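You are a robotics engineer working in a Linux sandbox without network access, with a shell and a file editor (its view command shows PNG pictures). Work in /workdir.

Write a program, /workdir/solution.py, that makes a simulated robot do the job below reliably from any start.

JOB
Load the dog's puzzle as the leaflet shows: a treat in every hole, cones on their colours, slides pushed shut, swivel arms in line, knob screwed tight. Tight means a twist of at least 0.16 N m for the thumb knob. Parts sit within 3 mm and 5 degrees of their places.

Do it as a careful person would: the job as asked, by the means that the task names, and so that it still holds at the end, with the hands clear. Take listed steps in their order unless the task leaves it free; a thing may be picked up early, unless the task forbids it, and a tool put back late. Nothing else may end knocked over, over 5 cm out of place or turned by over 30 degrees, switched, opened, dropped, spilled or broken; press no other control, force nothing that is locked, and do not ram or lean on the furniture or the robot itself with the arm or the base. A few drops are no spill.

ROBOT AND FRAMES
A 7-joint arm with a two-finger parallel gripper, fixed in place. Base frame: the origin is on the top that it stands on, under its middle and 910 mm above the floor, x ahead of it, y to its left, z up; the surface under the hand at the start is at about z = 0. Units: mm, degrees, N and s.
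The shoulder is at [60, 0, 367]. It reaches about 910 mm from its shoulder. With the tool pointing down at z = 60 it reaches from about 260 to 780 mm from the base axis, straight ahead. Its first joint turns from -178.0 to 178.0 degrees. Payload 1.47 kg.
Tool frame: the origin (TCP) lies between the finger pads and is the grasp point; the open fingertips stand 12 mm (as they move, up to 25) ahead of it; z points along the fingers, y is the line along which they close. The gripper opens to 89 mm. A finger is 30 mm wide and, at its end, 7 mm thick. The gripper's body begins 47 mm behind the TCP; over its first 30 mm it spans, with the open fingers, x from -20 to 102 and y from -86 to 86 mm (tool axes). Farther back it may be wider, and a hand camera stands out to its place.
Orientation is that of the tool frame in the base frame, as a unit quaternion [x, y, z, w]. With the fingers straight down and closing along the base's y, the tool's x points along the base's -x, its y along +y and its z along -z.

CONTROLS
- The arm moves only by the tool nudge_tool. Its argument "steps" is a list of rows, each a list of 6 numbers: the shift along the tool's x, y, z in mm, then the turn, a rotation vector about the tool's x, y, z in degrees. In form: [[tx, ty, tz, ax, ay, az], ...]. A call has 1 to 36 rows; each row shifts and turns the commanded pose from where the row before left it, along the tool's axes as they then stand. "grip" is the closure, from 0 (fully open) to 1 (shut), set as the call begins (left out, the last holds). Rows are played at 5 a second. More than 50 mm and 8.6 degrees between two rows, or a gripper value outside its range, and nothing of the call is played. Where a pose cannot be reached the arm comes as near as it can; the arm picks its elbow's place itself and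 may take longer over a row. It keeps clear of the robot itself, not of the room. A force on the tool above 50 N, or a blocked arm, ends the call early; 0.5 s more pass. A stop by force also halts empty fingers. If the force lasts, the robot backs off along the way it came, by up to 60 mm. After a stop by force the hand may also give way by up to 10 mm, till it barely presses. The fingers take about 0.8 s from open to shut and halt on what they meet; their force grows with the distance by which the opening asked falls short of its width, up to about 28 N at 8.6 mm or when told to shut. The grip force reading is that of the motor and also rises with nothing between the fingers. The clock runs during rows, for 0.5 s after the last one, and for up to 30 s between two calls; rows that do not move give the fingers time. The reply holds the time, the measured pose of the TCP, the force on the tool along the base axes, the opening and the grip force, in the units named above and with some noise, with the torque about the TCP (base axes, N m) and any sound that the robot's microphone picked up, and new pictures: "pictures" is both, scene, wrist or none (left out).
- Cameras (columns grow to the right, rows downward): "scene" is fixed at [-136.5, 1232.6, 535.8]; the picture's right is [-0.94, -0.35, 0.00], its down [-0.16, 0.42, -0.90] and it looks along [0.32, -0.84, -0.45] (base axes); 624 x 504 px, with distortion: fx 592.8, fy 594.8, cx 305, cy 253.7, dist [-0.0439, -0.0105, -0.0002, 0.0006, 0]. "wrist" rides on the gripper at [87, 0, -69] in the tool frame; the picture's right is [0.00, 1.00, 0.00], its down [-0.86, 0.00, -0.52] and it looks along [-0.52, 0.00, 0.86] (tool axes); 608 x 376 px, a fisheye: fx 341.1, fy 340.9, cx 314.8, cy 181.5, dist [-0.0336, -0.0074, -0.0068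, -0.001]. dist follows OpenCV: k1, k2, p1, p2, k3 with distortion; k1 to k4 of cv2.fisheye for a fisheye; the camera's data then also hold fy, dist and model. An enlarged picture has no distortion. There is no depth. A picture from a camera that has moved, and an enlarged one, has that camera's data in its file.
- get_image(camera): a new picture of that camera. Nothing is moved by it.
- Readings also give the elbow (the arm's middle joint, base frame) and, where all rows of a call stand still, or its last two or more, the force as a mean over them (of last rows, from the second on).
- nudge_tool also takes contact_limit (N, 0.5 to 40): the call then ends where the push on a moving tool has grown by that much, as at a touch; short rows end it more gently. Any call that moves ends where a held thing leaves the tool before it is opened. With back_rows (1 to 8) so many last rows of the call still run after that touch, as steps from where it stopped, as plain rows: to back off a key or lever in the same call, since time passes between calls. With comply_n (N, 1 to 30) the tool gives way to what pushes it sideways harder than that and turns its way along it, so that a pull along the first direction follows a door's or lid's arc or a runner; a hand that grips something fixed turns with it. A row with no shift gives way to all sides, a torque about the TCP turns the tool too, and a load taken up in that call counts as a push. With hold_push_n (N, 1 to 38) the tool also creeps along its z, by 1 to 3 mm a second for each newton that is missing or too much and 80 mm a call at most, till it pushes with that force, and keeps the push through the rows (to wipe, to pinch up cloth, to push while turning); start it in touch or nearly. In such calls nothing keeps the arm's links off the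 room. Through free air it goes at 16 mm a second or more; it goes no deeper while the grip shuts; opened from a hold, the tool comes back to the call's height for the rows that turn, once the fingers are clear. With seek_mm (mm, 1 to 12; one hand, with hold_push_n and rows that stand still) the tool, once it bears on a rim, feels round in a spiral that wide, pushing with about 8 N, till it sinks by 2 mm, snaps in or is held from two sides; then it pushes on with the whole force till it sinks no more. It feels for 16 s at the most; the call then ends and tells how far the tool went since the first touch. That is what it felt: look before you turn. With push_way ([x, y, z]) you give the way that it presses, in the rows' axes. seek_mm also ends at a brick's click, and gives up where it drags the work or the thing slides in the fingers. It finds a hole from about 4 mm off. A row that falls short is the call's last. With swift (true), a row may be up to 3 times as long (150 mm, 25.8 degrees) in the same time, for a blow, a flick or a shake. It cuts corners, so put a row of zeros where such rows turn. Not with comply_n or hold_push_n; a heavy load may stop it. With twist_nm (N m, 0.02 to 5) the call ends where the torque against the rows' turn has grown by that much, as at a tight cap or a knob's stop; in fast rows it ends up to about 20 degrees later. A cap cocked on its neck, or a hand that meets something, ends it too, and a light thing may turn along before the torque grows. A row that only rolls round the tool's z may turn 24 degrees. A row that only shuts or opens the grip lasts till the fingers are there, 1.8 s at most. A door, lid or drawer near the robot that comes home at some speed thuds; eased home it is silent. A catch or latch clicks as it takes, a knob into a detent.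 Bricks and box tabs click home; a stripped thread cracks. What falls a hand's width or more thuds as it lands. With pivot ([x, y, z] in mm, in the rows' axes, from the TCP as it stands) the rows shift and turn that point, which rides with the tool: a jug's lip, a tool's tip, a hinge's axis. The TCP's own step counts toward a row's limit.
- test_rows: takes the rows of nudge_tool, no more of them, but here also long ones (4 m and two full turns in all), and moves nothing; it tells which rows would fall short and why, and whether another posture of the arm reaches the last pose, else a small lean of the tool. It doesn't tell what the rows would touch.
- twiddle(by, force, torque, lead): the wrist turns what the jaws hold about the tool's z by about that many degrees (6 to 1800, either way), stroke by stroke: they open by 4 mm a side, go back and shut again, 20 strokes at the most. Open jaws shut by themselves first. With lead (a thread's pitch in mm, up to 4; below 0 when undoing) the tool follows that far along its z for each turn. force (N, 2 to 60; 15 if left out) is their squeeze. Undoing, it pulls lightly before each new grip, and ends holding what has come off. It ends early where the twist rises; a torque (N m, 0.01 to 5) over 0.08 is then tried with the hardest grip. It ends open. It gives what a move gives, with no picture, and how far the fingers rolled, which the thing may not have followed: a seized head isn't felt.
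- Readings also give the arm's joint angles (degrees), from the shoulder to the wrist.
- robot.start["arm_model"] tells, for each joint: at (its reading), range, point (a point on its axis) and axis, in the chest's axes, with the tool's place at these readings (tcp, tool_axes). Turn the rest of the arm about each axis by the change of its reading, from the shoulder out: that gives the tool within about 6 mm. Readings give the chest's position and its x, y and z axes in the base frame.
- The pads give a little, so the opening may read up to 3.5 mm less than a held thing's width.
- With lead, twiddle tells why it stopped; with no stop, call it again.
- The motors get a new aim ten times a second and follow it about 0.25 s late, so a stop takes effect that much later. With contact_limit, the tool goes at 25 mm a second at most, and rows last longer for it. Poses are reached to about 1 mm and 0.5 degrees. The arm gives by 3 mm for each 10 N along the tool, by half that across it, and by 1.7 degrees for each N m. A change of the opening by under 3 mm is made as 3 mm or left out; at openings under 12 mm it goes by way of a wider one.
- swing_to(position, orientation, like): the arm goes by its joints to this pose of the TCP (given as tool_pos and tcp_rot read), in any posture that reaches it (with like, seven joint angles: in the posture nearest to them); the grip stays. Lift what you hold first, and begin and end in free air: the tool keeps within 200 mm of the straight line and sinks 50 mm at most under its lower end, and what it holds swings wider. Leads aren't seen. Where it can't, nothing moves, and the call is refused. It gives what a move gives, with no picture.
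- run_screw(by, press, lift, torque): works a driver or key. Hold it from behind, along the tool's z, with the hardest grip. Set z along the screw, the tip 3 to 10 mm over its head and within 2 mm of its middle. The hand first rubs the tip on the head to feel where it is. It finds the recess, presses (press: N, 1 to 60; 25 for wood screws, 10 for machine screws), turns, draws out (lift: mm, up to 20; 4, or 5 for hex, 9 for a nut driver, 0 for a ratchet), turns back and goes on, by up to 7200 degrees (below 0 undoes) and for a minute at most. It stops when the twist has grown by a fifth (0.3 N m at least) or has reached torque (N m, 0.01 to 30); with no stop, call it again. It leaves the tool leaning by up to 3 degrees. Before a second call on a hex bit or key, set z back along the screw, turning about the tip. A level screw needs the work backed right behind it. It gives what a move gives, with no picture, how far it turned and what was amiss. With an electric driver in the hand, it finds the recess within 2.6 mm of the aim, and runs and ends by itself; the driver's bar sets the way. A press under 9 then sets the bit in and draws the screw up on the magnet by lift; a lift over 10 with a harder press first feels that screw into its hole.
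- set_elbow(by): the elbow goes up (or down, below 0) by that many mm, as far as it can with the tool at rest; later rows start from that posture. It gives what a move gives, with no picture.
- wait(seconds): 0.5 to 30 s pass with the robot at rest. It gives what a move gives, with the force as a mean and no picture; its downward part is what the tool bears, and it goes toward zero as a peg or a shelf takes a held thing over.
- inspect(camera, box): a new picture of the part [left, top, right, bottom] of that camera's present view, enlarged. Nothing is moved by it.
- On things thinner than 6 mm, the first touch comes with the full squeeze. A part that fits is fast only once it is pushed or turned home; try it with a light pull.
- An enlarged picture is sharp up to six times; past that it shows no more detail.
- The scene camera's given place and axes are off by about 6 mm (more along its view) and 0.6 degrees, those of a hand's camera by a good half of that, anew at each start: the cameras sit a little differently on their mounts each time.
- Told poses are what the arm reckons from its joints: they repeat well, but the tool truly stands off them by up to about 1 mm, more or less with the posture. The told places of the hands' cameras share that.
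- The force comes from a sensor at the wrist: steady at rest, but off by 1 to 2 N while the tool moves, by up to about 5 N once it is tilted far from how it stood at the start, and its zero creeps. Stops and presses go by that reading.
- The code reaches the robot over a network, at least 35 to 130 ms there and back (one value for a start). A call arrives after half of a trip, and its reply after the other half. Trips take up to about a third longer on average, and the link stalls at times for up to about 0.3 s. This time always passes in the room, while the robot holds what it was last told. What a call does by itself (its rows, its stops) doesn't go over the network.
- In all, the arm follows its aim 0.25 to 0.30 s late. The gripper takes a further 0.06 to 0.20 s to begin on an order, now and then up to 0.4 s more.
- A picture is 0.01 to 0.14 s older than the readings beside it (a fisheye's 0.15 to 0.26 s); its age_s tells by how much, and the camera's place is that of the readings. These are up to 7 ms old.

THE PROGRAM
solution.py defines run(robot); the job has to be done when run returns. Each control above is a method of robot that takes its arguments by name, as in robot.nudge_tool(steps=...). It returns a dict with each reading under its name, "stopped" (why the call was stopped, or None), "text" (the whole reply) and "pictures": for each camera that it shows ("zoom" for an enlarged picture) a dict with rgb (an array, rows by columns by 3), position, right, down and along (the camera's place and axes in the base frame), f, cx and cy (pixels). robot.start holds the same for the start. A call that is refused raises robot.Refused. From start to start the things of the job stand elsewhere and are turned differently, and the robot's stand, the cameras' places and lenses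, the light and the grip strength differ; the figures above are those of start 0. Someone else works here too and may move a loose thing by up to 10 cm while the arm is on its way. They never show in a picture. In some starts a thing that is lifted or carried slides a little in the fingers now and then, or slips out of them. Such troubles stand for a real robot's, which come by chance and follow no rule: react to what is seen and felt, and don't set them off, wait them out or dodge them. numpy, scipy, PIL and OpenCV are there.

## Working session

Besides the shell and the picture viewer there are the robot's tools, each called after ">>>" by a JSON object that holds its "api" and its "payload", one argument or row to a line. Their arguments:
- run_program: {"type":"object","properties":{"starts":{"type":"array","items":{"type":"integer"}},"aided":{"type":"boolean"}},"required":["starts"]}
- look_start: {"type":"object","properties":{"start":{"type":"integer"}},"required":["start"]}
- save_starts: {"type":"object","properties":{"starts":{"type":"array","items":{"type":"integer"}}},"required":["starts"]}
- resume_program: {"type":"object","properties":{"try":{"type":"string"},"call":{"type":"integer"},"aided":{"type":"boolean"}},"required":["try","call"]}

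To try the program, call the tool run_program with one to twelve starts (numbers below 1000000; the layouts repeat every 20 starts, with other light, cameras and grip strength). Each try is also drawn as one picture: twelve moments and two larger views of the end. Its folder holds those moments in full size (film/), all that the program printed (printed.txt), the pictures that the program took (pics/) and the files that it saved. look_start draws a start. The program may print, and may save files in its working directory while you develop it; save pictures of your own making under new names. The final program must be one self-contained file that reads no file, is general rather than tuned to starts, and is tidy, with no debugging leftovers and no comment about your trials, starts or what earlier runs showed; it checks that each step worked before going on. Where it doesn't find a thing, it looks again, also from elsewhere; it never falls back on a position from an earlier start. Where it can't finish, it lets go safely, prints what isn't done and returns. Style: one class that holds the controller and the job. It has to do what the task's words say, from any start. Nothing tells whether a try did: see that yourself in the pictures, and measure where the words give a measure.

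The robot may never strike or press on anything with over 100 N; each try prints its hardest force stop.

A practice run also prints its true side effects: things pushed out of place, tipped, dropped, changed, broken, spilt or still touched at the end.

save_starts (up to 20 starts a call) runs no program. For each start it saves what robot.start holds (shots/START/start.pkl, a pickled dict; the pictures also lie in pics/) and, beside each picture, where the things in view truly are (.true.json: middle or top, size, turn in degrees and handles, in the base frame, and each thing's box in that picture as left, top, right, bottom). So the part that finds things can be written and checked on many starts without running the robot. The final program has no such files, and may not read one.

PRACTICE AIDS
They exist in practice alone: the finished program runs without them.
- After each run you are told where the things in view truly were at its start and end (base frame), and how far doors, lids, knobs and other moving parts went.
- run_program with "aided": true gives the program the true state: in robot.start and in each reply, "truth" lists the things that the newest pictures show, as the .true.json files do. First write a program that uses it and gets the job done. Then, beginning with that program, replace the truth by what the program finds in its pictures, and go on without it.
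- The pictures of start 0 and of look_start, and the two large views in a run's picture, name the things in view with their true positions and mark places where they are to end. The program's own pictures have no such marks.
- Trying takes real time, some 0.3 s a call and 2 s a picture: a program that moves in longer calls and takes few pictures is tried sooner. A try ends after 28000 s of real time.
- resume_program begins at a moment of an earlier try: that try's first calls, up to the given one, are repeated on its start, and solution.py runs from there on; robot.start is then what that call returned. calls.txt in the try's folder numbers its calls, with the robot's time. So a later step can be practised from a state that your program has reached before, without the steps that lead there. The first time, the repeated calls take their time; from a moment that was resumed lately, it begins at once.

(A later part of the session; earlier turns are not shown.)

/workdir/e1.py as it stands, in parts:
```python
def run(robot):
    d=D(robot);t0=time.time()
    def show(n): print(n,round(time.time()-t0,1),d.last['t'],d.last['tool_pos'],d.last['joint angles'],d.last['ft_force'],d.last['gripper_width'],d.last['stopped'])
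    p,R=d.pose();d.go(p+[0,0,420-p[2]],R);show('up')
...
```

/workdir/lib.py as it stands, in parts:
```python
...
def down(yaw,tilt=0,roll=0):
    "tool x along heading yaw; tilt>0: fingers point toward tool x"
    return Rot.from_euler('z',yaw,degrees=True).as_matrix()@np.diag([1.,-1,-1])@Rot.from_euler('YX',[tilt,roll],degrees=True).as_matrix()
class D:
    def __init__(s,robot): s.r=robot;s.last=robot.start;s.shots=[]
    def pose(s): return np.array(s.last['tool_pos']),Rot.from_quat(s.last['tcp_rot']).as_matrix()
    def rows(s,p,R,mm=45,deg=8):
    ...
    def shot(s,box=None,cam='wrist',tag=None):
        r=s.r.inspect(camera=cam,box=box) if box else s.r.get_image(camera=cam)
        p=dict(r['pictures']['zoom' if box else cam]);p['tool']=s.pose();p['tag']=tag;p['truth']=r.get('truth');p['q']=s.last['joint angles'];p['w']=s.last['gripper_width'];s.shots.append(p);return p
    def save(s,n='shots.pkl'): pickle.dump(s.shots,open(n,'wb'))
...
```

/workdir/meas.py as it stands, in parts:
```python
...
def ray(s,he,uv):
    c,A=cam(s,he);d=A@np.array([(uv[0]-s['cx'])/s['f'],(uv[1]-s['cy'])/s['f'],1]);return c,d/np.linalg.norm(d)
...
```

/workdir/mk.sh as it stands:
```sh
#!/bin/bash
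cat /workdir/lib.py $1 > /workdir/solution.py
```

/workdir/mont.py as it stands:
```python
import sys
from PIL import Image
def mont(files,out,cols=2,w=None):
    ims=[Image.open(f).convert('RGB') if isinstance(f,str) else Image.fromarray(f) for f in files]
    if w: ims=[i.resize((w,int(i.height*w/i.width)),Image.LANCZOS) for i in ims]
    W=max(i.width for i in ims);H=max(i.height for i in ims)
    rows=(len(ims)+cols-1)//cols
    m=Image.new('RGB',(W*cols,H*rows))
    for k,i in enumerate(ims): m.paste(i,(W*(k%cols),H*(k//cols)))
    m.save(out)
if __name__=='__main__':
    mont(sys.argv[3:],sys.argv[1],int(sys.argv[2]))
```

View /workdir/pics/a.png

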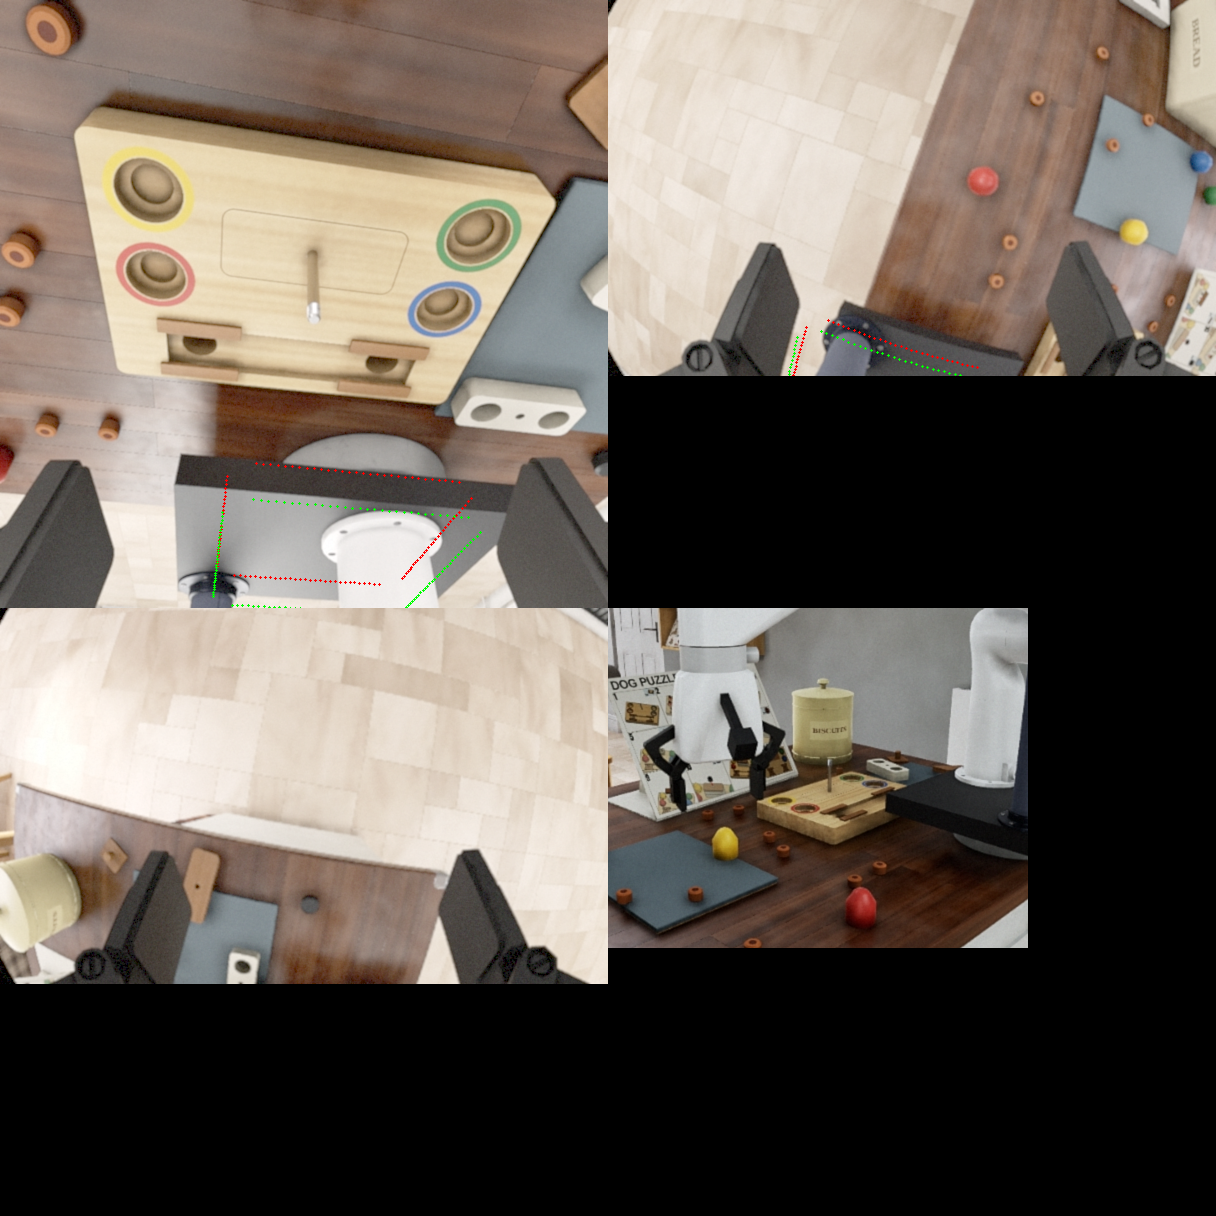

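```bash
cd /workdir; python3 - <<'E'
from meas import *
g,he=pickle.load(open('he6.pkl','rb'));S=pickle.load(open('runs/007_start6/shots.pkl','rb'))
def hit(s,uv,z): c,d=ray(s,he,uv);return c+d*(z-c[2])/d[2]
print(hit(S[3],(175,484),100),hit(S[3],(182,456),60),hit(S[3],(415,585),100),hit(S[3],(488,532),100),hit(S[3],(213,590),105),hit(S[3],(365,434),0),hit(S[3],(180,590),100))
E
cat > e4.py <<'E'
def tip(w): return 25.2-57.4+np.sqrt(57.4**2-((w-17)/2)**2)
def run(robot):
    d=D(robot);log=open('log.txt','w')
    def show(n,p=None): print(n,d.last['t'],d.last['tool_pos'],'' if p is None else (d.pose()[0]-p).round(1),'F',d.last['ft_force'],'T',d.last['wrist_torque'],'w',d.last['gripper_width'],d.last['grasp_force'],(d.last['stopped'] or '')[:150],[l for l in d.last['text'].split('\n') if 'sound' in l or 'hear' in l],file=log,flush=True)
    C={}
    def swing(p,R): d.swing(p,R);C['p'],C['R']=np.array(p,float),R
    def rows(p,R,mm):
        p0,R0=C['p'],C['R'];rv=Rot.from_matrix(R0.T@R).as_rotvec()
        n=max(1,int(np.ceil(max(np.linalg.norm(p-p0)/mm,np.degrees(np.linalg.norm(rv))/8))))
        return [[float(x) for x in [*((R0@Rot.from_rotvec(rv*i/n).as_matrix()).T@(p-p0)/n),*np.degrees(rv/n)]] for i in range(n)]
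    def go(p,R=None,mm=40,**k):
        p=np.array(p,float);R=C['R'] if R is None else R
        d.last=robot.nudge_tool(steps=rows(p,R,mm),**k);C['p'],C['R']=p,R
        if d.last['stopped']: C['p']=d.pose()[0]
        show('  go',p)
    def grip(w): d.grip(max(0,min(1,1-w/88.7)));show('  grip')
    def B(x,y,z): return np.array([313.17,128.34,0])+Rot.from_euler('z',-88.64,degrees=True).apply([x,y,z])
    Z=np.array([0,0,1.]);Y=-88.64
    p,R=d.pose();d.go(p+[0,0,300-p[2]],R)
    swing([100,600,200],down(70));show('swing',C['p'])
    for k in range(4): go(C['p'])
    for k in range(6): go(C['p']+[.3,0,0])
    for k in range(4): go(C['p']+[0,0,-10])
    for yaw,w in [(70,88),(160,88),(160,50),(160,28)]:
        swing([100,600,200],down(yaw));grip(w);d.shot([60,20,360,320],cam='scene',tag='hand')
    def pick(p,yaw,w,tipz,R=None,to=0):
        R=down(yaw) if R is None else R;p=np.array([p[0],p[1],tipz])-R[:,2]*tip(w)
        swing([p[0],p[1],170],R);grip(w+14);go(p+20*Z);go(p,mm=5,contact_limit=5);grip(to);go([p[0],p[1],170]);d.shot([200,170,430,376],tag='held')
    def put(p,yaw,w,tipz,over=0):
        R=down(yaw);p=np.array([p[0],p[1],tipz+tip(w)])
        swing([p[0],p[1],170],R);go(p+15*Z);d.shot([200,170,430,376],tag='over');go(p-over*Z,mm=3,contact_limit=5)
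    def leave(w): grip(w+8);go([*C['p'][:2],170]);d.shot([200,60,430,266],tag='left')
    for src,dst,z in [((73.4,369.4),B(-110,70,0),34.8),((77,303),B(-80,-66,0),27)]:
        show('TREAT');pick(src,80,22,10.5);put(dst,Y+90,22,z);leave(22)
    show('SLIDE');pick((475.8,-271.8),147.56-180-0,16,10,R=down(147.56-180+90));put(B(-15,-66,0),Y+90,16,36,2);grip(22);d.shot([200,170,430,376],tag='slide')
    go(B(-70,-66,C['p'][2]),mm=5,contact_limit=8);go(B(-88,-66,C['p'][2]),mm=1,contact_limit=4);go(C['p']+[0,-2,0]);leave(16)
    show('CONE');pick((288,454),60,42,10+15);put(B(-110,70,0),Y+90,42,39,2);leave(42)
    for k,(src,yaw) in enumerate([((399,-126.25),-15.4),((204.7,-107),-88.5)]):
        show('ARM');pick(src,yaw,46,16);put(B(0,40,0),Y,46,105+6);go(B(0,40,34+23*k+6+tip(46)-2),mm=4,contact_limit=6);leave(46)
    show('LID');Rl=Rot.from_euler('ZYX',[-96.62,8.69,-1.18],degrees=True).as_matrix();c=np.array([297.21,-265.14,21.38])-9*Rl[:,2]
    pick(c,0,46,c[2],R=Rl@np.diag([1.,-1,-1]));put(B(0,40,0),Y,46,105+3);go(B(0,40,80+3+tip(46)-2),mm=4,contact_limit=6);leave(46)
    show('KNOB');pick((114.63,-272.38),-80,29,9);put(B(0,40,0),Y+90,29,104.5+9,12);d.shot([200,170,430,376],tag='knob')
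    d.save()
E
./mk.sh e4.py
```

```text
[137.25 215.37 100.  ] [121.19 216.12  60.  ] [-65.63 -82.48 100.  ] [  92.89 -107.05  100.  ] [-110.78  171.26  105.  ] [107.43  21.08   0.  ] [-132.53  213.56  100.  ]
```

>>> {"api": "run_program", "payload": {
  "starts": [6]
}}

```text
start 6: the program crashed; ended at 125 s after 105 calls; force stops 0; side effects: dp treat1 broken; dp treat3 broken; picture: runs/008_start6/film.png
truly, at the start (base frame, mm): dog puzzle base middle [313.0, 128.0, 52.0], turned -89.0 degrees; dog treat middle [42.0, 601.0, 8.0], turned 11.0 degrees; dog treat middle [73.0, 369.0, 8.0], turned -9.0 degrees; dog treat middle [141.0, 741.0, 8.0], turned -29.0 degrees; dog treat middle [77.0, 303.0, 8.0], turned 55.0 degrees; dog treat middle [302.0, 344.0, 8.0], turned -51.0 degrees; dog treat middle [474.0, 354.0, 8.0], turned -142.0 degrees; dog treat middle [263.0, 657.0, 18.0], turned 117.0 degrees; dog treat middle [236.0, 369.0, 8.0], turned -75.0 degrees; dog treat middle [196.0, 580.0, 18.0], turned -132.0 degrees; dog treat middle [454.0, 292.0, 8.0], turned 68.0 degrees; red cone middle [-2.0, 444.0, 25.0], turned -136.0 degrees; yellow cone middle [288.0, 454.0, 35.0], turned -103.0 degrees; green cone middle [508.0, 594.0, 25.0], turned 113.0 degrees; blue cone middle [426.0, 638.0, 35.0], turned 8.0 degrees; slide cover middle [476.0, -272.0, 14.0], turned 148.0 degrees
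truly, at the end (base frame, mm): dog puzzle base middle [313.0, 128.0, 52.0], turned -89.0 degrees; dog treat middle [42.0, 601.0, 8.0], turned 11.0 degrees; dog treat middle [141.0, 741.0, 8.0], turned -29.0 degrees; dog treat middle [302.0, 344.0, 8.0], turned -51.0 degrees; dog treat middle [474.0, 354.0, 8.0], turned -142.0 degrees; dog treat middle [263.0, 657.0, 18.0], turned 117.0 degrees; dog treat middle [236.0, 369.0, 8.0], turned -75.0 degrees; dog treat middle [196.0, 580.0, 18.0], turned -132.0 degrees; dog treat middle [454.0, 292.0, 8.0], turned 68.0 degrees; red cone middle [-2.0, 444.0, 25.0], turned -136.0 degrees; yellow cone middle [381.0, 240.0, 49.0], turned -162.0 degrees; green cone middle [508.0, 594.0, 25.0], turned 113.0 degrees; blue cone middle [426.0, 638.0, 35.0], turned 8.0 degrees; slide cover middle [244.0, 207.0, 40.0], turned 91.0 degrees; slide cover middle [477.0, -41.0, 14.0], turned -117.0 degrees; swivel arm middle [205.0, -108.0, 22.0], turned -90.0 degrees
Traceback (most recent call last):
  File "solution.py", line 99, in run
    show('ARM');pick(src,yaw,46,16);put(B(0,40,0),Y,46,105+6);go(B(0,40,34+23*k+6+tip(46)-2),mm=4,contact_limit=6);leave(46)
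                ~~~~^^^^^^^^^^^^^^^
  File "solution.py", line 88, in pick
    swing([p[0],p[1],170],R);grip(w+14);go(p+20*Z);go(p,mm=5,contact_limit=5);grip(to);go([p[0],p[1],170]);d.shot([200,170,430,376],tag='held')
    ~~~~~^^^^^^^^^^^^^^^^^^^
  File "solution.py", line 66, in swing
    def swing(p,R): d.swing(p,R);C['p'],C['R']=np.array(p,float),R
                    ~~~~~~~^^^^^
  File "solution.py", line 45, in swing
    s.last=s.r.swing_to(position=[float(x) for x in p],orientation=list(Rot.from_matrix(R).as_quat()),like=[float(x) for x in q[0]]);s.q=q[0];return s.last
           ~~~~~~~~~~~~^^^^^^^^^^^^^^^^^^^^^^^^^^^^^^^^^^^^^^^^^^^^^^^^^^^^^^^^^^^^^^^^^^^^^^^^^^^^^^^^^^^^^^^^^^^^^^^^^^^^^^^^^^^^^
Refused: it found no way there; nothing moved
```

```bash
cd /workdir/runs/008_start6; sed -e 's/: the force on the tool changed.*got/ CONTACT/' -e 's/ \[\]//' -e 's/, /,/g' log.txt | cut -c1-170; tail -1 calls.txt
```

```text
swing 4.5 [100.2,600.3,200.2] [0.2 0.3 0.2] F [0.3,-0.1,0.2] T [0.03,0.05,0.01] w 88.8 0.0 
  go 5.5 [100.2,600.2,199.9] [ 0.2  0.2 -0.1] F [0.2,-0.1,0.1] T [0.02,0.04,0.01] w 88.8 0.0 
  go 6.3 [100.2,600.2,200.0] [0.2 0.2 0. ] F [0.2,-0.1,0.1] T [0.02,0.04,0.01] w 88.8 0.0 
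  go 7.1 [100.2,600.2,199.9] [ 0.2  0.2 -0.1] F [0.3,-0.1,0.1] T [0.02,0.04,0.01] w 88.8 0.0 
  go 7.9 [100.2,600.2,199.9] [ 0.2  0.2 -0.1] F [0.4,-0.2,0.0] T [0.03,0.06,0.01] w 88.8 0.1 
  go 8.7 [100.2,600.2,199.9] [-0.1  0.2 -0.1] F [0.3,-0.1,0.0] T [0.02,0.05,0.01] w 88.8 0.0 
  go 9.5 [100.2,600.2,199.9] [-0.4  0.2 -0.1] F [0.2,-0.1,0.0] T [0.02,0.03,0.01] w 88.8 0.1 
  go 10.3 [101.2,600.3,200.4] [0.3 0.3 0.4] F [0.0,0.3,0.2] T [-0.03,0.01,0.01] w 88.8 0.0 
  go 11.1 [101.4,600.2,200.1] [0.2 0.2 0.1] F [0.3,-0.1,-0.1] T [0.02,0.05,0.01] w 88.8 0.0 
  go 11.9 [101.4,600.2,200.1] [-0.1  0.2  0.1] F [0.3,0.1,0.1] T [-0.01,0.05,0.01] w 88.8 0.0 
  go 12.7 [101.4,600.2,200.1] [-0.4  0.2  0.1] F [0.3,0.0,-0.1] T [0.0,0.05,0.01] w 88.8 0.0 
  go 13.5 [102.0,600.3,190.1] [0.2 0.3 0.1] F [0.2,0.1,-0.1] T [-0.02,0.03,0.0] w 88.8 0.1 
  go 14.3 [101.9,599.6,180.0] [ 0.1 -0.4  0. ] F [0.5,0.1,0.2] T [-0.01,0.07,0.01] w 88.8 0.1 
  go 15.1 [101.7,599.8,170.1] [-0.1 -0.2  0.1] F [0.4,0.1,0.0] T [-0.02,0.06,0.0] w 88.8 0.1 
  go 15.9 [102.0,600.5,160.3] [0.2 0.5 0.3] F [0.2,0.1,0.0] T [-0.02,0.03,0.0] w 88.8 0.0 
  grip 17.6 [100.1,600.4,199.9]  F [0.3,0.2,0.0] T [-0.03,0.04,0.0] w 88.8 0.0 
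  grip 21.1 [100.2,600.0,199.8]  F [0.2,-0.1,-0.1] T [0.01,0.03,0.0] w 88.8 0.2 
  grip 23.4 [100.4,599.8,199.7]  F [0.4,-0.1,0.0] T [0.02,0.06,0.0] w 50.1 0.1 
  grip 25.5 [100.7,599.8,199.7]  F [0.3,0.0,-0.3] T [0.0,0.03,0.0] w 27.9 0.1 
TREAT 25.5 [100.7,599.8,199.7]  F [0.3,0.0,-0.3] T [0.0,0.03,0.0] w 27.9 0.1 
  grip 29.0 [73.2,369.1,169.7]  F [0.2,0.1,0.0] T [-0.01,0.04,0.0] w 36.0 0.0 
  go 30.2 [73.6,369.8,55.8] [0.2 0.4 0.2] F [0.4,0.4,0.1] T [-0.05,0.05,0.01] w 36.0 0.0 
  go 31.6 [73.1,369.3,35.5] [-0.3 -0.1 -0.1] F [0.3,-0.1,0.0] T [0.02,0.03,0.0] w 36.0 0.1 
  grip 32.8 [73.1,369.3,35.5]  F [0.1,-0.1,0.1] T [0.01,0.03,0.0] w 17.2 27.6 
  go 34.2 [73.2,368.7,170.2] [-0.2 -0.7  0.2] F [0.3,-0.2,-0.2] T [0.03,0.05,0.0] w 16.8 27.4 
  go 37.3 [380.6,240.1,74.8] [ 0.1  0.1 -0.1] F [0.6,-0.2,-0.5] T [0.03,0.1,0.0] w 16.8 27.9 
  go 39.0 [380.5,240.2,59.6] [-0.   0.2 -0.3] F [0.3,0.1,0.0] T [-0.01,0.04,0.0] w 16.8 27.9 
  grip 40.2 [380.6,240.3,59.6]  F [0.4,0.1,0.0] T [-0.01,0.06,0.01] w 29.6 0.1 
  go 41.4 [379.9,239.3,170.3] [-0.6 -0.7  0.3] F [0.1,-0.1,0.5] T [0.01,0.0,0.0] w 29.6 0.1 
TREAT 41.4 [379.9,239.3,170.3]  F [0.1,-0.1,0.5] T [0.01,0.0,0.0] w 29.6 0.1 
  grip 44.4 [76.7,302.9,169.9]  F [0.3,-0.1,0.2] T [0.01,0.04,0.01] w 36.4 0.0 
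  go 45.6 [76.9,302.8,56.2] [-0.1 -0.2  0.6] F [0.5,0.3,-0.2] T [-0.04,0.07,0.01] w 36.4 0.1 
  go 47.0 [77.1,302.9,35.5] [ 0.1 -0.1 -0.1] F [0.3,0.0,0.1] T [0.0,0.05,0.01] w 36.4 0.1 
  grip 48.2 [77.1,302.9,35.5]  F [0.4,0.0,0.1] T [-0.01,0.06,0.0] w 17.6 28.0 
  go 49.7 [77.2,302.1,169.7] [ 0.2 -0.9 -0.3] F [0.7,0.2,-0.3] T [-0.02,0.1,0.0] w 17.2 28.1 
  go 52.5 [245.1,206.2,66.7] [-0.2 -0.6 -0.4] F [0.6,0.3,-0.3] T [-0.05,0.1,0.0] w 17.2 27.2 
  go 54.4 [245.6,206.8,52.3] [0.3 0.  0.2] F [0.3,0.1,-0.1] T [-0.02,0.04,0.01] w 17.2 28.2 
  grip 55.4 [245.7,206.9,52.3]  F [0.3,0.0,-0.1] T [-0.01,0.04,0.01] w 30.0 0.0 
  go 56.6 [245.1,205.9,169.9] [-0.2 -0.9 -0.1] F [0.3,0.2,0.1] T [-0.03,0.05,-0.01] w 30.0 0.0 
SLIDE 56.6 [245.1,205.9,169.9]  F [0.3,0.2,0.1] T [-0.03,0.05,-0.01] w 30.0 0.0 
  grip 61.0 [475.7,-271.8,170.2]  F [0.4,-0.1,0.1] T [0.01,0.06,0.0] w 30.0 0.1 
  go 62.4 [476.0,-272.0,55.0] [ 0.2 -0.2 -0.2] F [0.3,0.0,-0.1] T [-0.01,0.05,0.01] w 30.0 0.0 
  go 63.8 [475.8,-271.9,34.6] [ 0.  -0.1 -0.6] F [0.2,-0.1,0.0] T [0.01,0.03,0.0] w 30.0 0.1 
  grip 65.0 [475.9,-271.9,34.6]  F [0.3,-0.2,0.1] T [0.04,0.05,0.0] w 16.0 28.0 
  go 66.5 [475.2,-271.6,170.4] [-0.6  0.2  0.4] F [0.2,0.0,-0.2] T [-0.01,0.03,0.01] w 16.0 27.8 
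  go 71.2 [246.7,141.8,76.1] [-0.1  0.  -0.1] F [0.3,-0.1,0.0] T [0.01,0.05,0.0] w 16.0 27.8 
  go 73.4 [246.7,141.4,60.4] [-0.1 -0.4  1.2] F [0.5,0.3,0.4] T [-0.01,0.01,0.0] w 16.0 28.6 stopped in row 6 CONTACT
  grip 74.4 [246.6,141.3,60.3]  F [0.2,0.2,0.0] T [-0.02,0.02,0.0] w 21.6 0.1 
  go 77.5 [245.9,197.2,60.4] [0.4 0.4 0. ] F [0.4,0.1,0.2] T [-0.02,0.05,0.0] w 21.6 0.0 
  go 81.5 [245.3,210.4,60.2] [ 0.2 -4.3 -0.2] F [0.6,-1.3,0.5] T [0.0,0.05,0.0] w 22.0 0.3 stopped in row 17 CONTACT
  go 82.3 [245.4,209.0,60.3] [0.1 0.6 0.1] F [0.5,0.0,0.1] T [0.0,0.07,0.0] w 21.6 0.0 
  grip 83.7 [245.3,208.9,60.2]  F [0.4,0.2,0.1] T [-0.03,0.06,0.0] w 24.8 0.0 
  go 84.8 [245.2,208.6,170.3] [-0.1  0.2  0.3] F [0.2,-0.1,0.0] T [0.01,0.02,0.0] w 24.8 0.0 
CONE 84.8 [245.2,208.6,170.3]  F [0.2,-0.1,0.0] T [0.01,0.02,0.0] w 24.8 0.0 
  grip 87.9 [288.1,454.2,169.8]  F [0.6,0.1,0.0] T [0.0,0.08,0.0] w 55.6 0.1 
  go 89.1 [287.7,454.4,69.4] [-0.3  0.4  0.6] F [0.4,0.0,0.2] T [0.01,0.05,0.0] w 55.6 0.1 
  go 90.7 [287.9,454.2,48.6] [-0.1  0.2 -0.2] F [0.3,0.2,0.1] T [-0.03,0.04,0.0] w 55.6 0.0 
  grip 92.6 [287.8,454.2,48.7]  F [0.3,0.2,0.1] T [-0.03,0.03,0.0] w 41.6 27.3 
  go 94.0 [288.0,453.7,170.1] [ 0.  -0.3  0.1] F [0.2,0.8,-0.6] T [-0.13,0.03,0.0] w 41.6 27.8 
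  go 96.8 [380.5,240.0,77.9] [-0.   0.   0.1] F [0.2,0.0,0.0] T [-0.01,0.03,0.0] w 41.6 27.7 
  go 99.0 [380.6,240.5,63.0] [0.1 0.5 2.2] F [0.2,0.0,0.4] T [-0.01,0.07,0.02] w 41.6 27.5 stopped in row 6 CONTACT
  grip 100.3 [380.7,240.5,63.0]  F [0.4,0.2,-0.1] T [-0.03,0.05,0.01] w 50.4 0.0 
  go 101.5 [379.9,239.6,170.0] [-0.7 -0.9  0. ] F [0.4,0.2,0.2] T [-0.02,0.05,0.0] w 50.4 0.0 
ARM 101.5 [379.9,239.6,170.0]  F [0.4,0.2,0.2] T [-0.02,0.05,0.0] w 50.4 0.0 
  grip 106.3 [398.8,-126.3,169.7]  F [0.2,0.1,0.0] T [-0.01,0.02,0.01] w 60.5 0.1 
  go 107.5 [398.9,-127.0,59.4] [-0.1 -0.8  0.1] F [0.6,0.1,-0.1] T [-0.01,0.09,0.0] w 60.5 0.1 
  go 108.9 [398.8,-126.6,39.0] [-0.2 -0.3 -0.3] F [0.4,0.2,0.0] T [-0.04,0.06,0.01] w 60.5 0.2 
  grip 110.6 [398.7,-126.6,39.4]  F [0.2,0.4,-0.2] T [-0.06,0.03,0.0] w 46.0 27.7 
  go 112.2 [398.5,-125.7,170.2] [-0.5  0.5  0.2] F [0.4,0.3,-0.8] T [-0.04,0.05,0.0] w 46.0 28.0 
  go 116.1 [353.1,128.9,149.1] [-0.1 -0.4 -0.2] F [0.5,0.2,-0.7] T [-0.03,0.06,0.0] w 46.0 27.7 
  go 117.8 [352.9,129.0,134.3] [-0.3 -0.3 -0. ] F [0.4,0.0,-0.9] T [-0.01,0.05,0.0] w 46.0 27.8 
  go 122.2 [353.8,129.5,62.8] [0.6 0.2 1.5] F [-0.8,0.6,2.2] T [0.23,0.1,-0.01] w 46.0 27.9 
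  grip 123.4 [353.0,128.9,61.5]  F [0.4,0.3,0.0] T [-0.04,0.06,0.01] w 54.3 0.1 
  go 124.6 [353.1,129.4,171.3] [-0.1  0.1  1.3] F [0.5,0.6,-0.1] T [-0.1,0.06,0.0] w 54.3 0.1 
ARM 124.6 [353.1,129.4,171.3]  F [0.5,0.6,-0.1] T [-0.1,0.06,0.0] w 54.3 0.1 
104 124.7 s inspect
```

```bash
cd /workdir
python3 - <<'E'
s=open('e4.py').read()
a=s.index("    swing([100,600,200],down(70));show");b=s.index("    def pick(")
s=s[:a]+"""    swing([100,600,200],down(70))
    for yaw,w in [(70,88),(160,88),(160,50),(160,28)]:
        swing([100,600,200],down(yaw));grip(w);d.shot([60,20,360,320],cam='scene',tag='hand')
"""+s[b:]
a=s.index("    for src,dst,z in");b=s.index("    for k,(src,yaw)")
s=s[:a]+"""    for src,z0,to,tz in [((42,601),0,21.5,10.5),((73.4,369.4),0,21,10.5),((77,303),0,20.5,10.5),((302,344),0,20,10.5),((474,354),0,19.5,10.5),((263,657),10,19,10.5),((236,369),0,18,10.5),((196,580),10,20,3),((454,292),0,21,3)]:
        show(f'TREAT {to}');yaw=np.degrees(np.arctan2(src[1],src[0]-60));R=down(yaw);p=np.array([*src,z0+tz+25.2])
        swing([*src,120],R);grip(32);go(p);grip(to);d.last=robot.wait(seconds=.5);show('  wait');go(p+50*Z);d.shot([240,190,390,340],tag='held');go(p);grip(32);go(p+80*Z)
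"""+s[b:]
s=s.replace("swing([p[0],p[1],170],R);grip(w+14)","(swing([p[0],p[1],170],R) if p[0]>210 or p[0]<190 else (swing([300,-150,170],R),go([p[0],p[1],170])));grip(w+14)")
s=s.replace("((204.7,-107),-88.5)","((205,-108),-90)")
s=s.replace("    d.save()\n","""    d.save()
    for k in range(4):
        d.last=robot.twiddle(by=720,force=20,torque=0.25,lead=1.25);print(d.last['text'],file=log,flush=True)
        d.shot([200,170,430,376],tag='knob');d.save()
        if 'twist' in d.last['text'].split('chest axes')[-1]: break
    C['p'],C['R']=d.pose();go(C['p']+80*Z);d.shot(tag='end');d.save()
""")
open('e5.py','w').write(s)
E
./mk.sh e5.py
```

```text
(no output)
```

>>> {"api": "run_program", "payload": {
  "starts": [6]
}}

```text
start 6: the program ran to its end; ended at 355 s after 172 calls; force stops 2, the hardest at 63 N; side effects: none; picture: runs/009_start6/film.png
truly, at the start (base frame, mm): dog puzzle base middle [313.0, 128.0, 52.0], turned -89.0 degrees; dog treat middle [42.0, 601.0, 8.0], turned 11.0 degrees; dog treat middle [73.0, 369.0, 8.0], turned -9.0 degrees; dog treat middle [141.0, 741.0, 8.0], turned -29.0 degrees; dog treat middle [77.0, 303.0, 8.0], turned 55.0 degrees; dog treat middle [302.0, 344.0, 8.0], turned -51.0 degrees; dog treat middle [474.0, 354.0, 8.0], turned -142.0 degrees; dog treat middle [263.0, 657.0, 18.0], turned 117.0 degrees; dog treat middle [236.0, 369.0, 8.0], turned -75.0 degrees; dog treat middle [196.0, 580.0, 18.0], turned -132.0 degrees; dog treat middle [454.0, 292.0, 8.0], turned 68.0 degrees; red cone middle [-2.0, 444.0, 25.0], turned -136.0 degrees; yellow cone middle [288.0, 454.0, 35.0], turned -103.0 degrees; green cone middle [508.0, 594.0, 25.0], turned 113.0 degrees; blue cone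 middle [426.0, 638.0, 35.0], turned 8.0 degrees; slide cover middle [476.0, -272.0, 14.0], turned 148.0 degrees
truly, at the end (base frame, mm): dog puzzle base middle [313.0, 128.0, 52.0], turned -89.0 degrees; dog treat middle [42.0, 601.0, 8.0], turned 11.0 degrees; dog treat middle [73.0, 369.0, 8.0], turned -10.0 degrees; dog treat middle [141.0, 741.0, 8.0], turned -29.0 degrees; dog treat middle [77.0, 303.0, 8.0], turned 55.0 degrees; dog treat middle [302.0, 344.0, 8.0], turned -50.0 degrees; dog treat middle [473.0, 353.0, 8.0], turned -142.0 degrees; dog treat middle [263.0, 657.0, 18.0], turned 117.0 degrees; dog treat middle [236.0, 369.0, 8.0], turned -75.0 degrees; dog treat middle [196.0, 580.0, 18.0], turned -132.0 degrees; dog treat middle [454.0, 292.0, 8.0], turned 68.0 degrees; red cone middle [-2.0, 444.0, 25.0], turned -136.0 degrees; yellow cone middle [288.0, 454.0, 35.0], turned -103.0 degrees; green cone middle [508.0, 594.0, 25.0], turned 113.0 degrees; blue cone middle [426.0, 638.0, 35.0], turned 8.0 degrees; slide cover middle [476.0, -272.0, 14.0], turned 148.0 degrees
```

```bash
cd /workdir/runs/009_start6; sed -e 's/: the force on the tool changed.*got/ CONTACT/' -e 's/ \[\]//' -e 's/, /,/g' log.txt > l2.txt; grep -A5 TREAT l2.txt | grep -E 'TREAT|wait' | sed -e 's/ \[.* w / w /'; sed -n '/LID/,$p' l2.txt | grep -vE '^(chest|elbow|joint)' | cut -c1-400; grep -n twiddle calls.txt
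```

```text
TREAT 21.5 14.3 w 27.9 0.0 
  wait 21.2 w 22.0 0.1 
TREAT 21 25.6 w 32.0 0.1 
  wait 31.9 w 21.6 0.7 
TREAT 20.5 36.0 w 32.4 0.0 
  wait 41.1 w 21.6 1.9 
TREAT 20 45.4 w 32.0 0.0 
  wait 50.9 w 20.8 1.3 
TREAT 19.5 55.5 w 32.0 0.2 
  wait 62.6 w 21.6 3.2 
TREAT 19 67.0 w 32.0 0.1 
  wait 73.0 w 18.9 0.0 
TREAT 18 77.4 w 32.0 0.0 
  wait 83.5 w 20.8 6.6 
TREAT 20 87.6 w 32.4 0.0 
  wait 93.7 w 21.6 2.8 
TREAT 21 98.2 w 32.4 0.0 
  wait 105.7 w 21.6 0.7 
LID 152.1 [352.8,129.0,170.1]  F [0.2,0.3,0.0] T [-0.05,0.03,0.01] w 54.0 0.1 
  grip 155.4 [297.1,-267.4,170.2]  F [0.3,0.1,-0.1] T [-0.01,0.05,0.0] w 60.1 0.0 
  go 156.6 [297.1,-267.2,55.8] [-0.2  0.1  0.2] F [0.5,0.2,-0.2] T [-0.03,0.08,0.02] w 60.1 0.0 
  go 158.0 [297.4,-267.7,35.6] [ 0.1 -0.4  0. ] F [0.2,0.0,-0.3] T [0.01,0.04,0.01] w 60.1 0.0 
  grip 159.8 [297.0,-267.5,35.5]  F [0.3,0.0,-0.2] T [-0.01,0.04,0.01] w 46.0 27.8 
  go 161.2 [296.8,-266.5,170.7] [-0.5  0.8  0.7] F [0.4,0.0,-0.6] T [0.0,0.05,0.01] w 46.0 27.8 
  go 164.4 [353.5,129.2,146.5] [ 0.3 -0.1  0.2] F [0.3,0.1,-0.7] T [-0.03,0.04,0.01] w 46.0 27.8 
  go 166.1 [353.2,129.1,131.3] [ 0.  -0.2 -0. ] F [0.2,0.0,-0.5] T [0.0,0.03,0.01] w 46.0 27.8 
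  go 168.1 [353.3,129.3,104.0] [ 0.1  0.  -0.3] F [0.1,0.0,-0.6] T [-0.01,0.01,0.0] w 46.0 28.0 
  grip 169.1 [353.3,129.3,104.1]  F [0.0,0.0,-0.2] T [0.0,0.0,0.0] w 54.3 0.0 
  go 170.1 [353.5,129.4,170.3] [0.3 0.1 0.3] F [0.4,0.3,0.0] T [-0.04,0.04,0.0] w 54.3 0.0 
KNOB 170.1 [353.5,129.4,170.3]  F [0.4,0.3,0.0] T [-0.04,0.04,0.0] w 54.3 0.0 
  grip 174.4 [114.2,-272.3,169.9]  F [0.1,0.0,-0.5] T [-0.01,0.02,0.0] w 43.6 0.1 
  go 175.6 [114.6,-272.4,53.6] [-0.  -0.  -0.3] F [0.3,0.1,-0.4] T [-0.02,0.04,0.0] w 43.6 0.0 
  go 177.0 [115.1,-273.3,33.8] [ 0.5 -0.9 -0.1] F [0.1,0.2,-0.3] T [-0.04,0.02,0.01] w 43.6 0.1 
  grip 178.4 [114.7,-272.6,33.6]  F [0.1,0.6,0.2] T [-0.06,0.01,0.0] w 29.6 27.5 
  go 179.8 [114.8,-271.8,170.0] [0.2 0.6 0. ] F [0.1,0.5,-0.6] T [-0.1,0.01,0.0] w 29.6 28.1 
  go 183.4 [353.2,129.6,153.4] [0.  0.3 0. ] F [-0.1,0.5,-0.6] T [-0.09,-0.02,0.01] w 29.6 27.9 
  go 185.6 [352.9,129.3,137.0] [-0.3  0.  10.6] F [0.0,0.1,-0.5] T [-0.02,0.0,0.01] w 29.2 28.3 stopped in row 7 CONTACT
t: 236.3
tool_pos: [353.0,128.6,135.8]
tcp_rot: [1.0,0.01,-0.002,-0.002]
ft_force: [0.0,0.5,-0.3]
mean force: [0.0,0.53,-0.24]
wrist_torque: [-0.08,-0.01,0.0]
gripper_width: 43.9
grasp_force: 0.1
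stops so far: 2,the hardest at 63 N
fingers rolled: 720.0
strokes: 6
t: 287.6
tool_pos: [353.2,128.7,134.5]
tcp_rot: [1.0,0.012,-0.002,-0.003]
ft_force: [0.0,0.8,-0.2]
mean force: [0.12,0.78,-0.19]
wrist_torque: [-0.14,-0.01,0.0]
gripper_width: 43.9
grasp_force: 0.0
stops so far: 2,the hardest at 63 N
fingers rolled: 720.0
strokes: 6
t: 339.2
tool_pos: [353.0,128.3,132.0]
tcp_rot: [1.0,0.008,-0.001,-0.006]
ft_force: [0.2,0.7,-0.6]
mean force: [0.21,0.75,-0.69]
wrist_torque: [-0.11,0.03,0.0]
gripper_width: 43.9
grasp_force: 0.0
stops so far: 2,the hardest at 63 N
fingers rolled: 720.0
strokes: 6
t: 354.1
tool_pos: [352.6,128.3,131.5]
tcp_rot: [-0.454,0.891,0.001,0.002]
ft_force: [0.4,0.9,-0.7]
mean force: [0.27,0.94,-0.68]
wrist_torque: [-0.14,0.05,-0.01]
gripper_width: 43.9
grasp_force: 0.0
stops so far: 2,the hardest at 63 N
fingers rolled: 83.0
strokes: 3
stopped: the twist at the wrist rose to the torque asked for
  go 355.2 [352.4,128.7,211.4] [-0.2  0.4 -0.1] F [0.3,1.1,-0.6] T [-0.16,0.04,-0.01] w 43.9 0.1 
163:163 236.3 s twiddle
165:165 287.6 s twiddle
167:167 339.2 s twiddle
169:169 354.1 s twiddle
```

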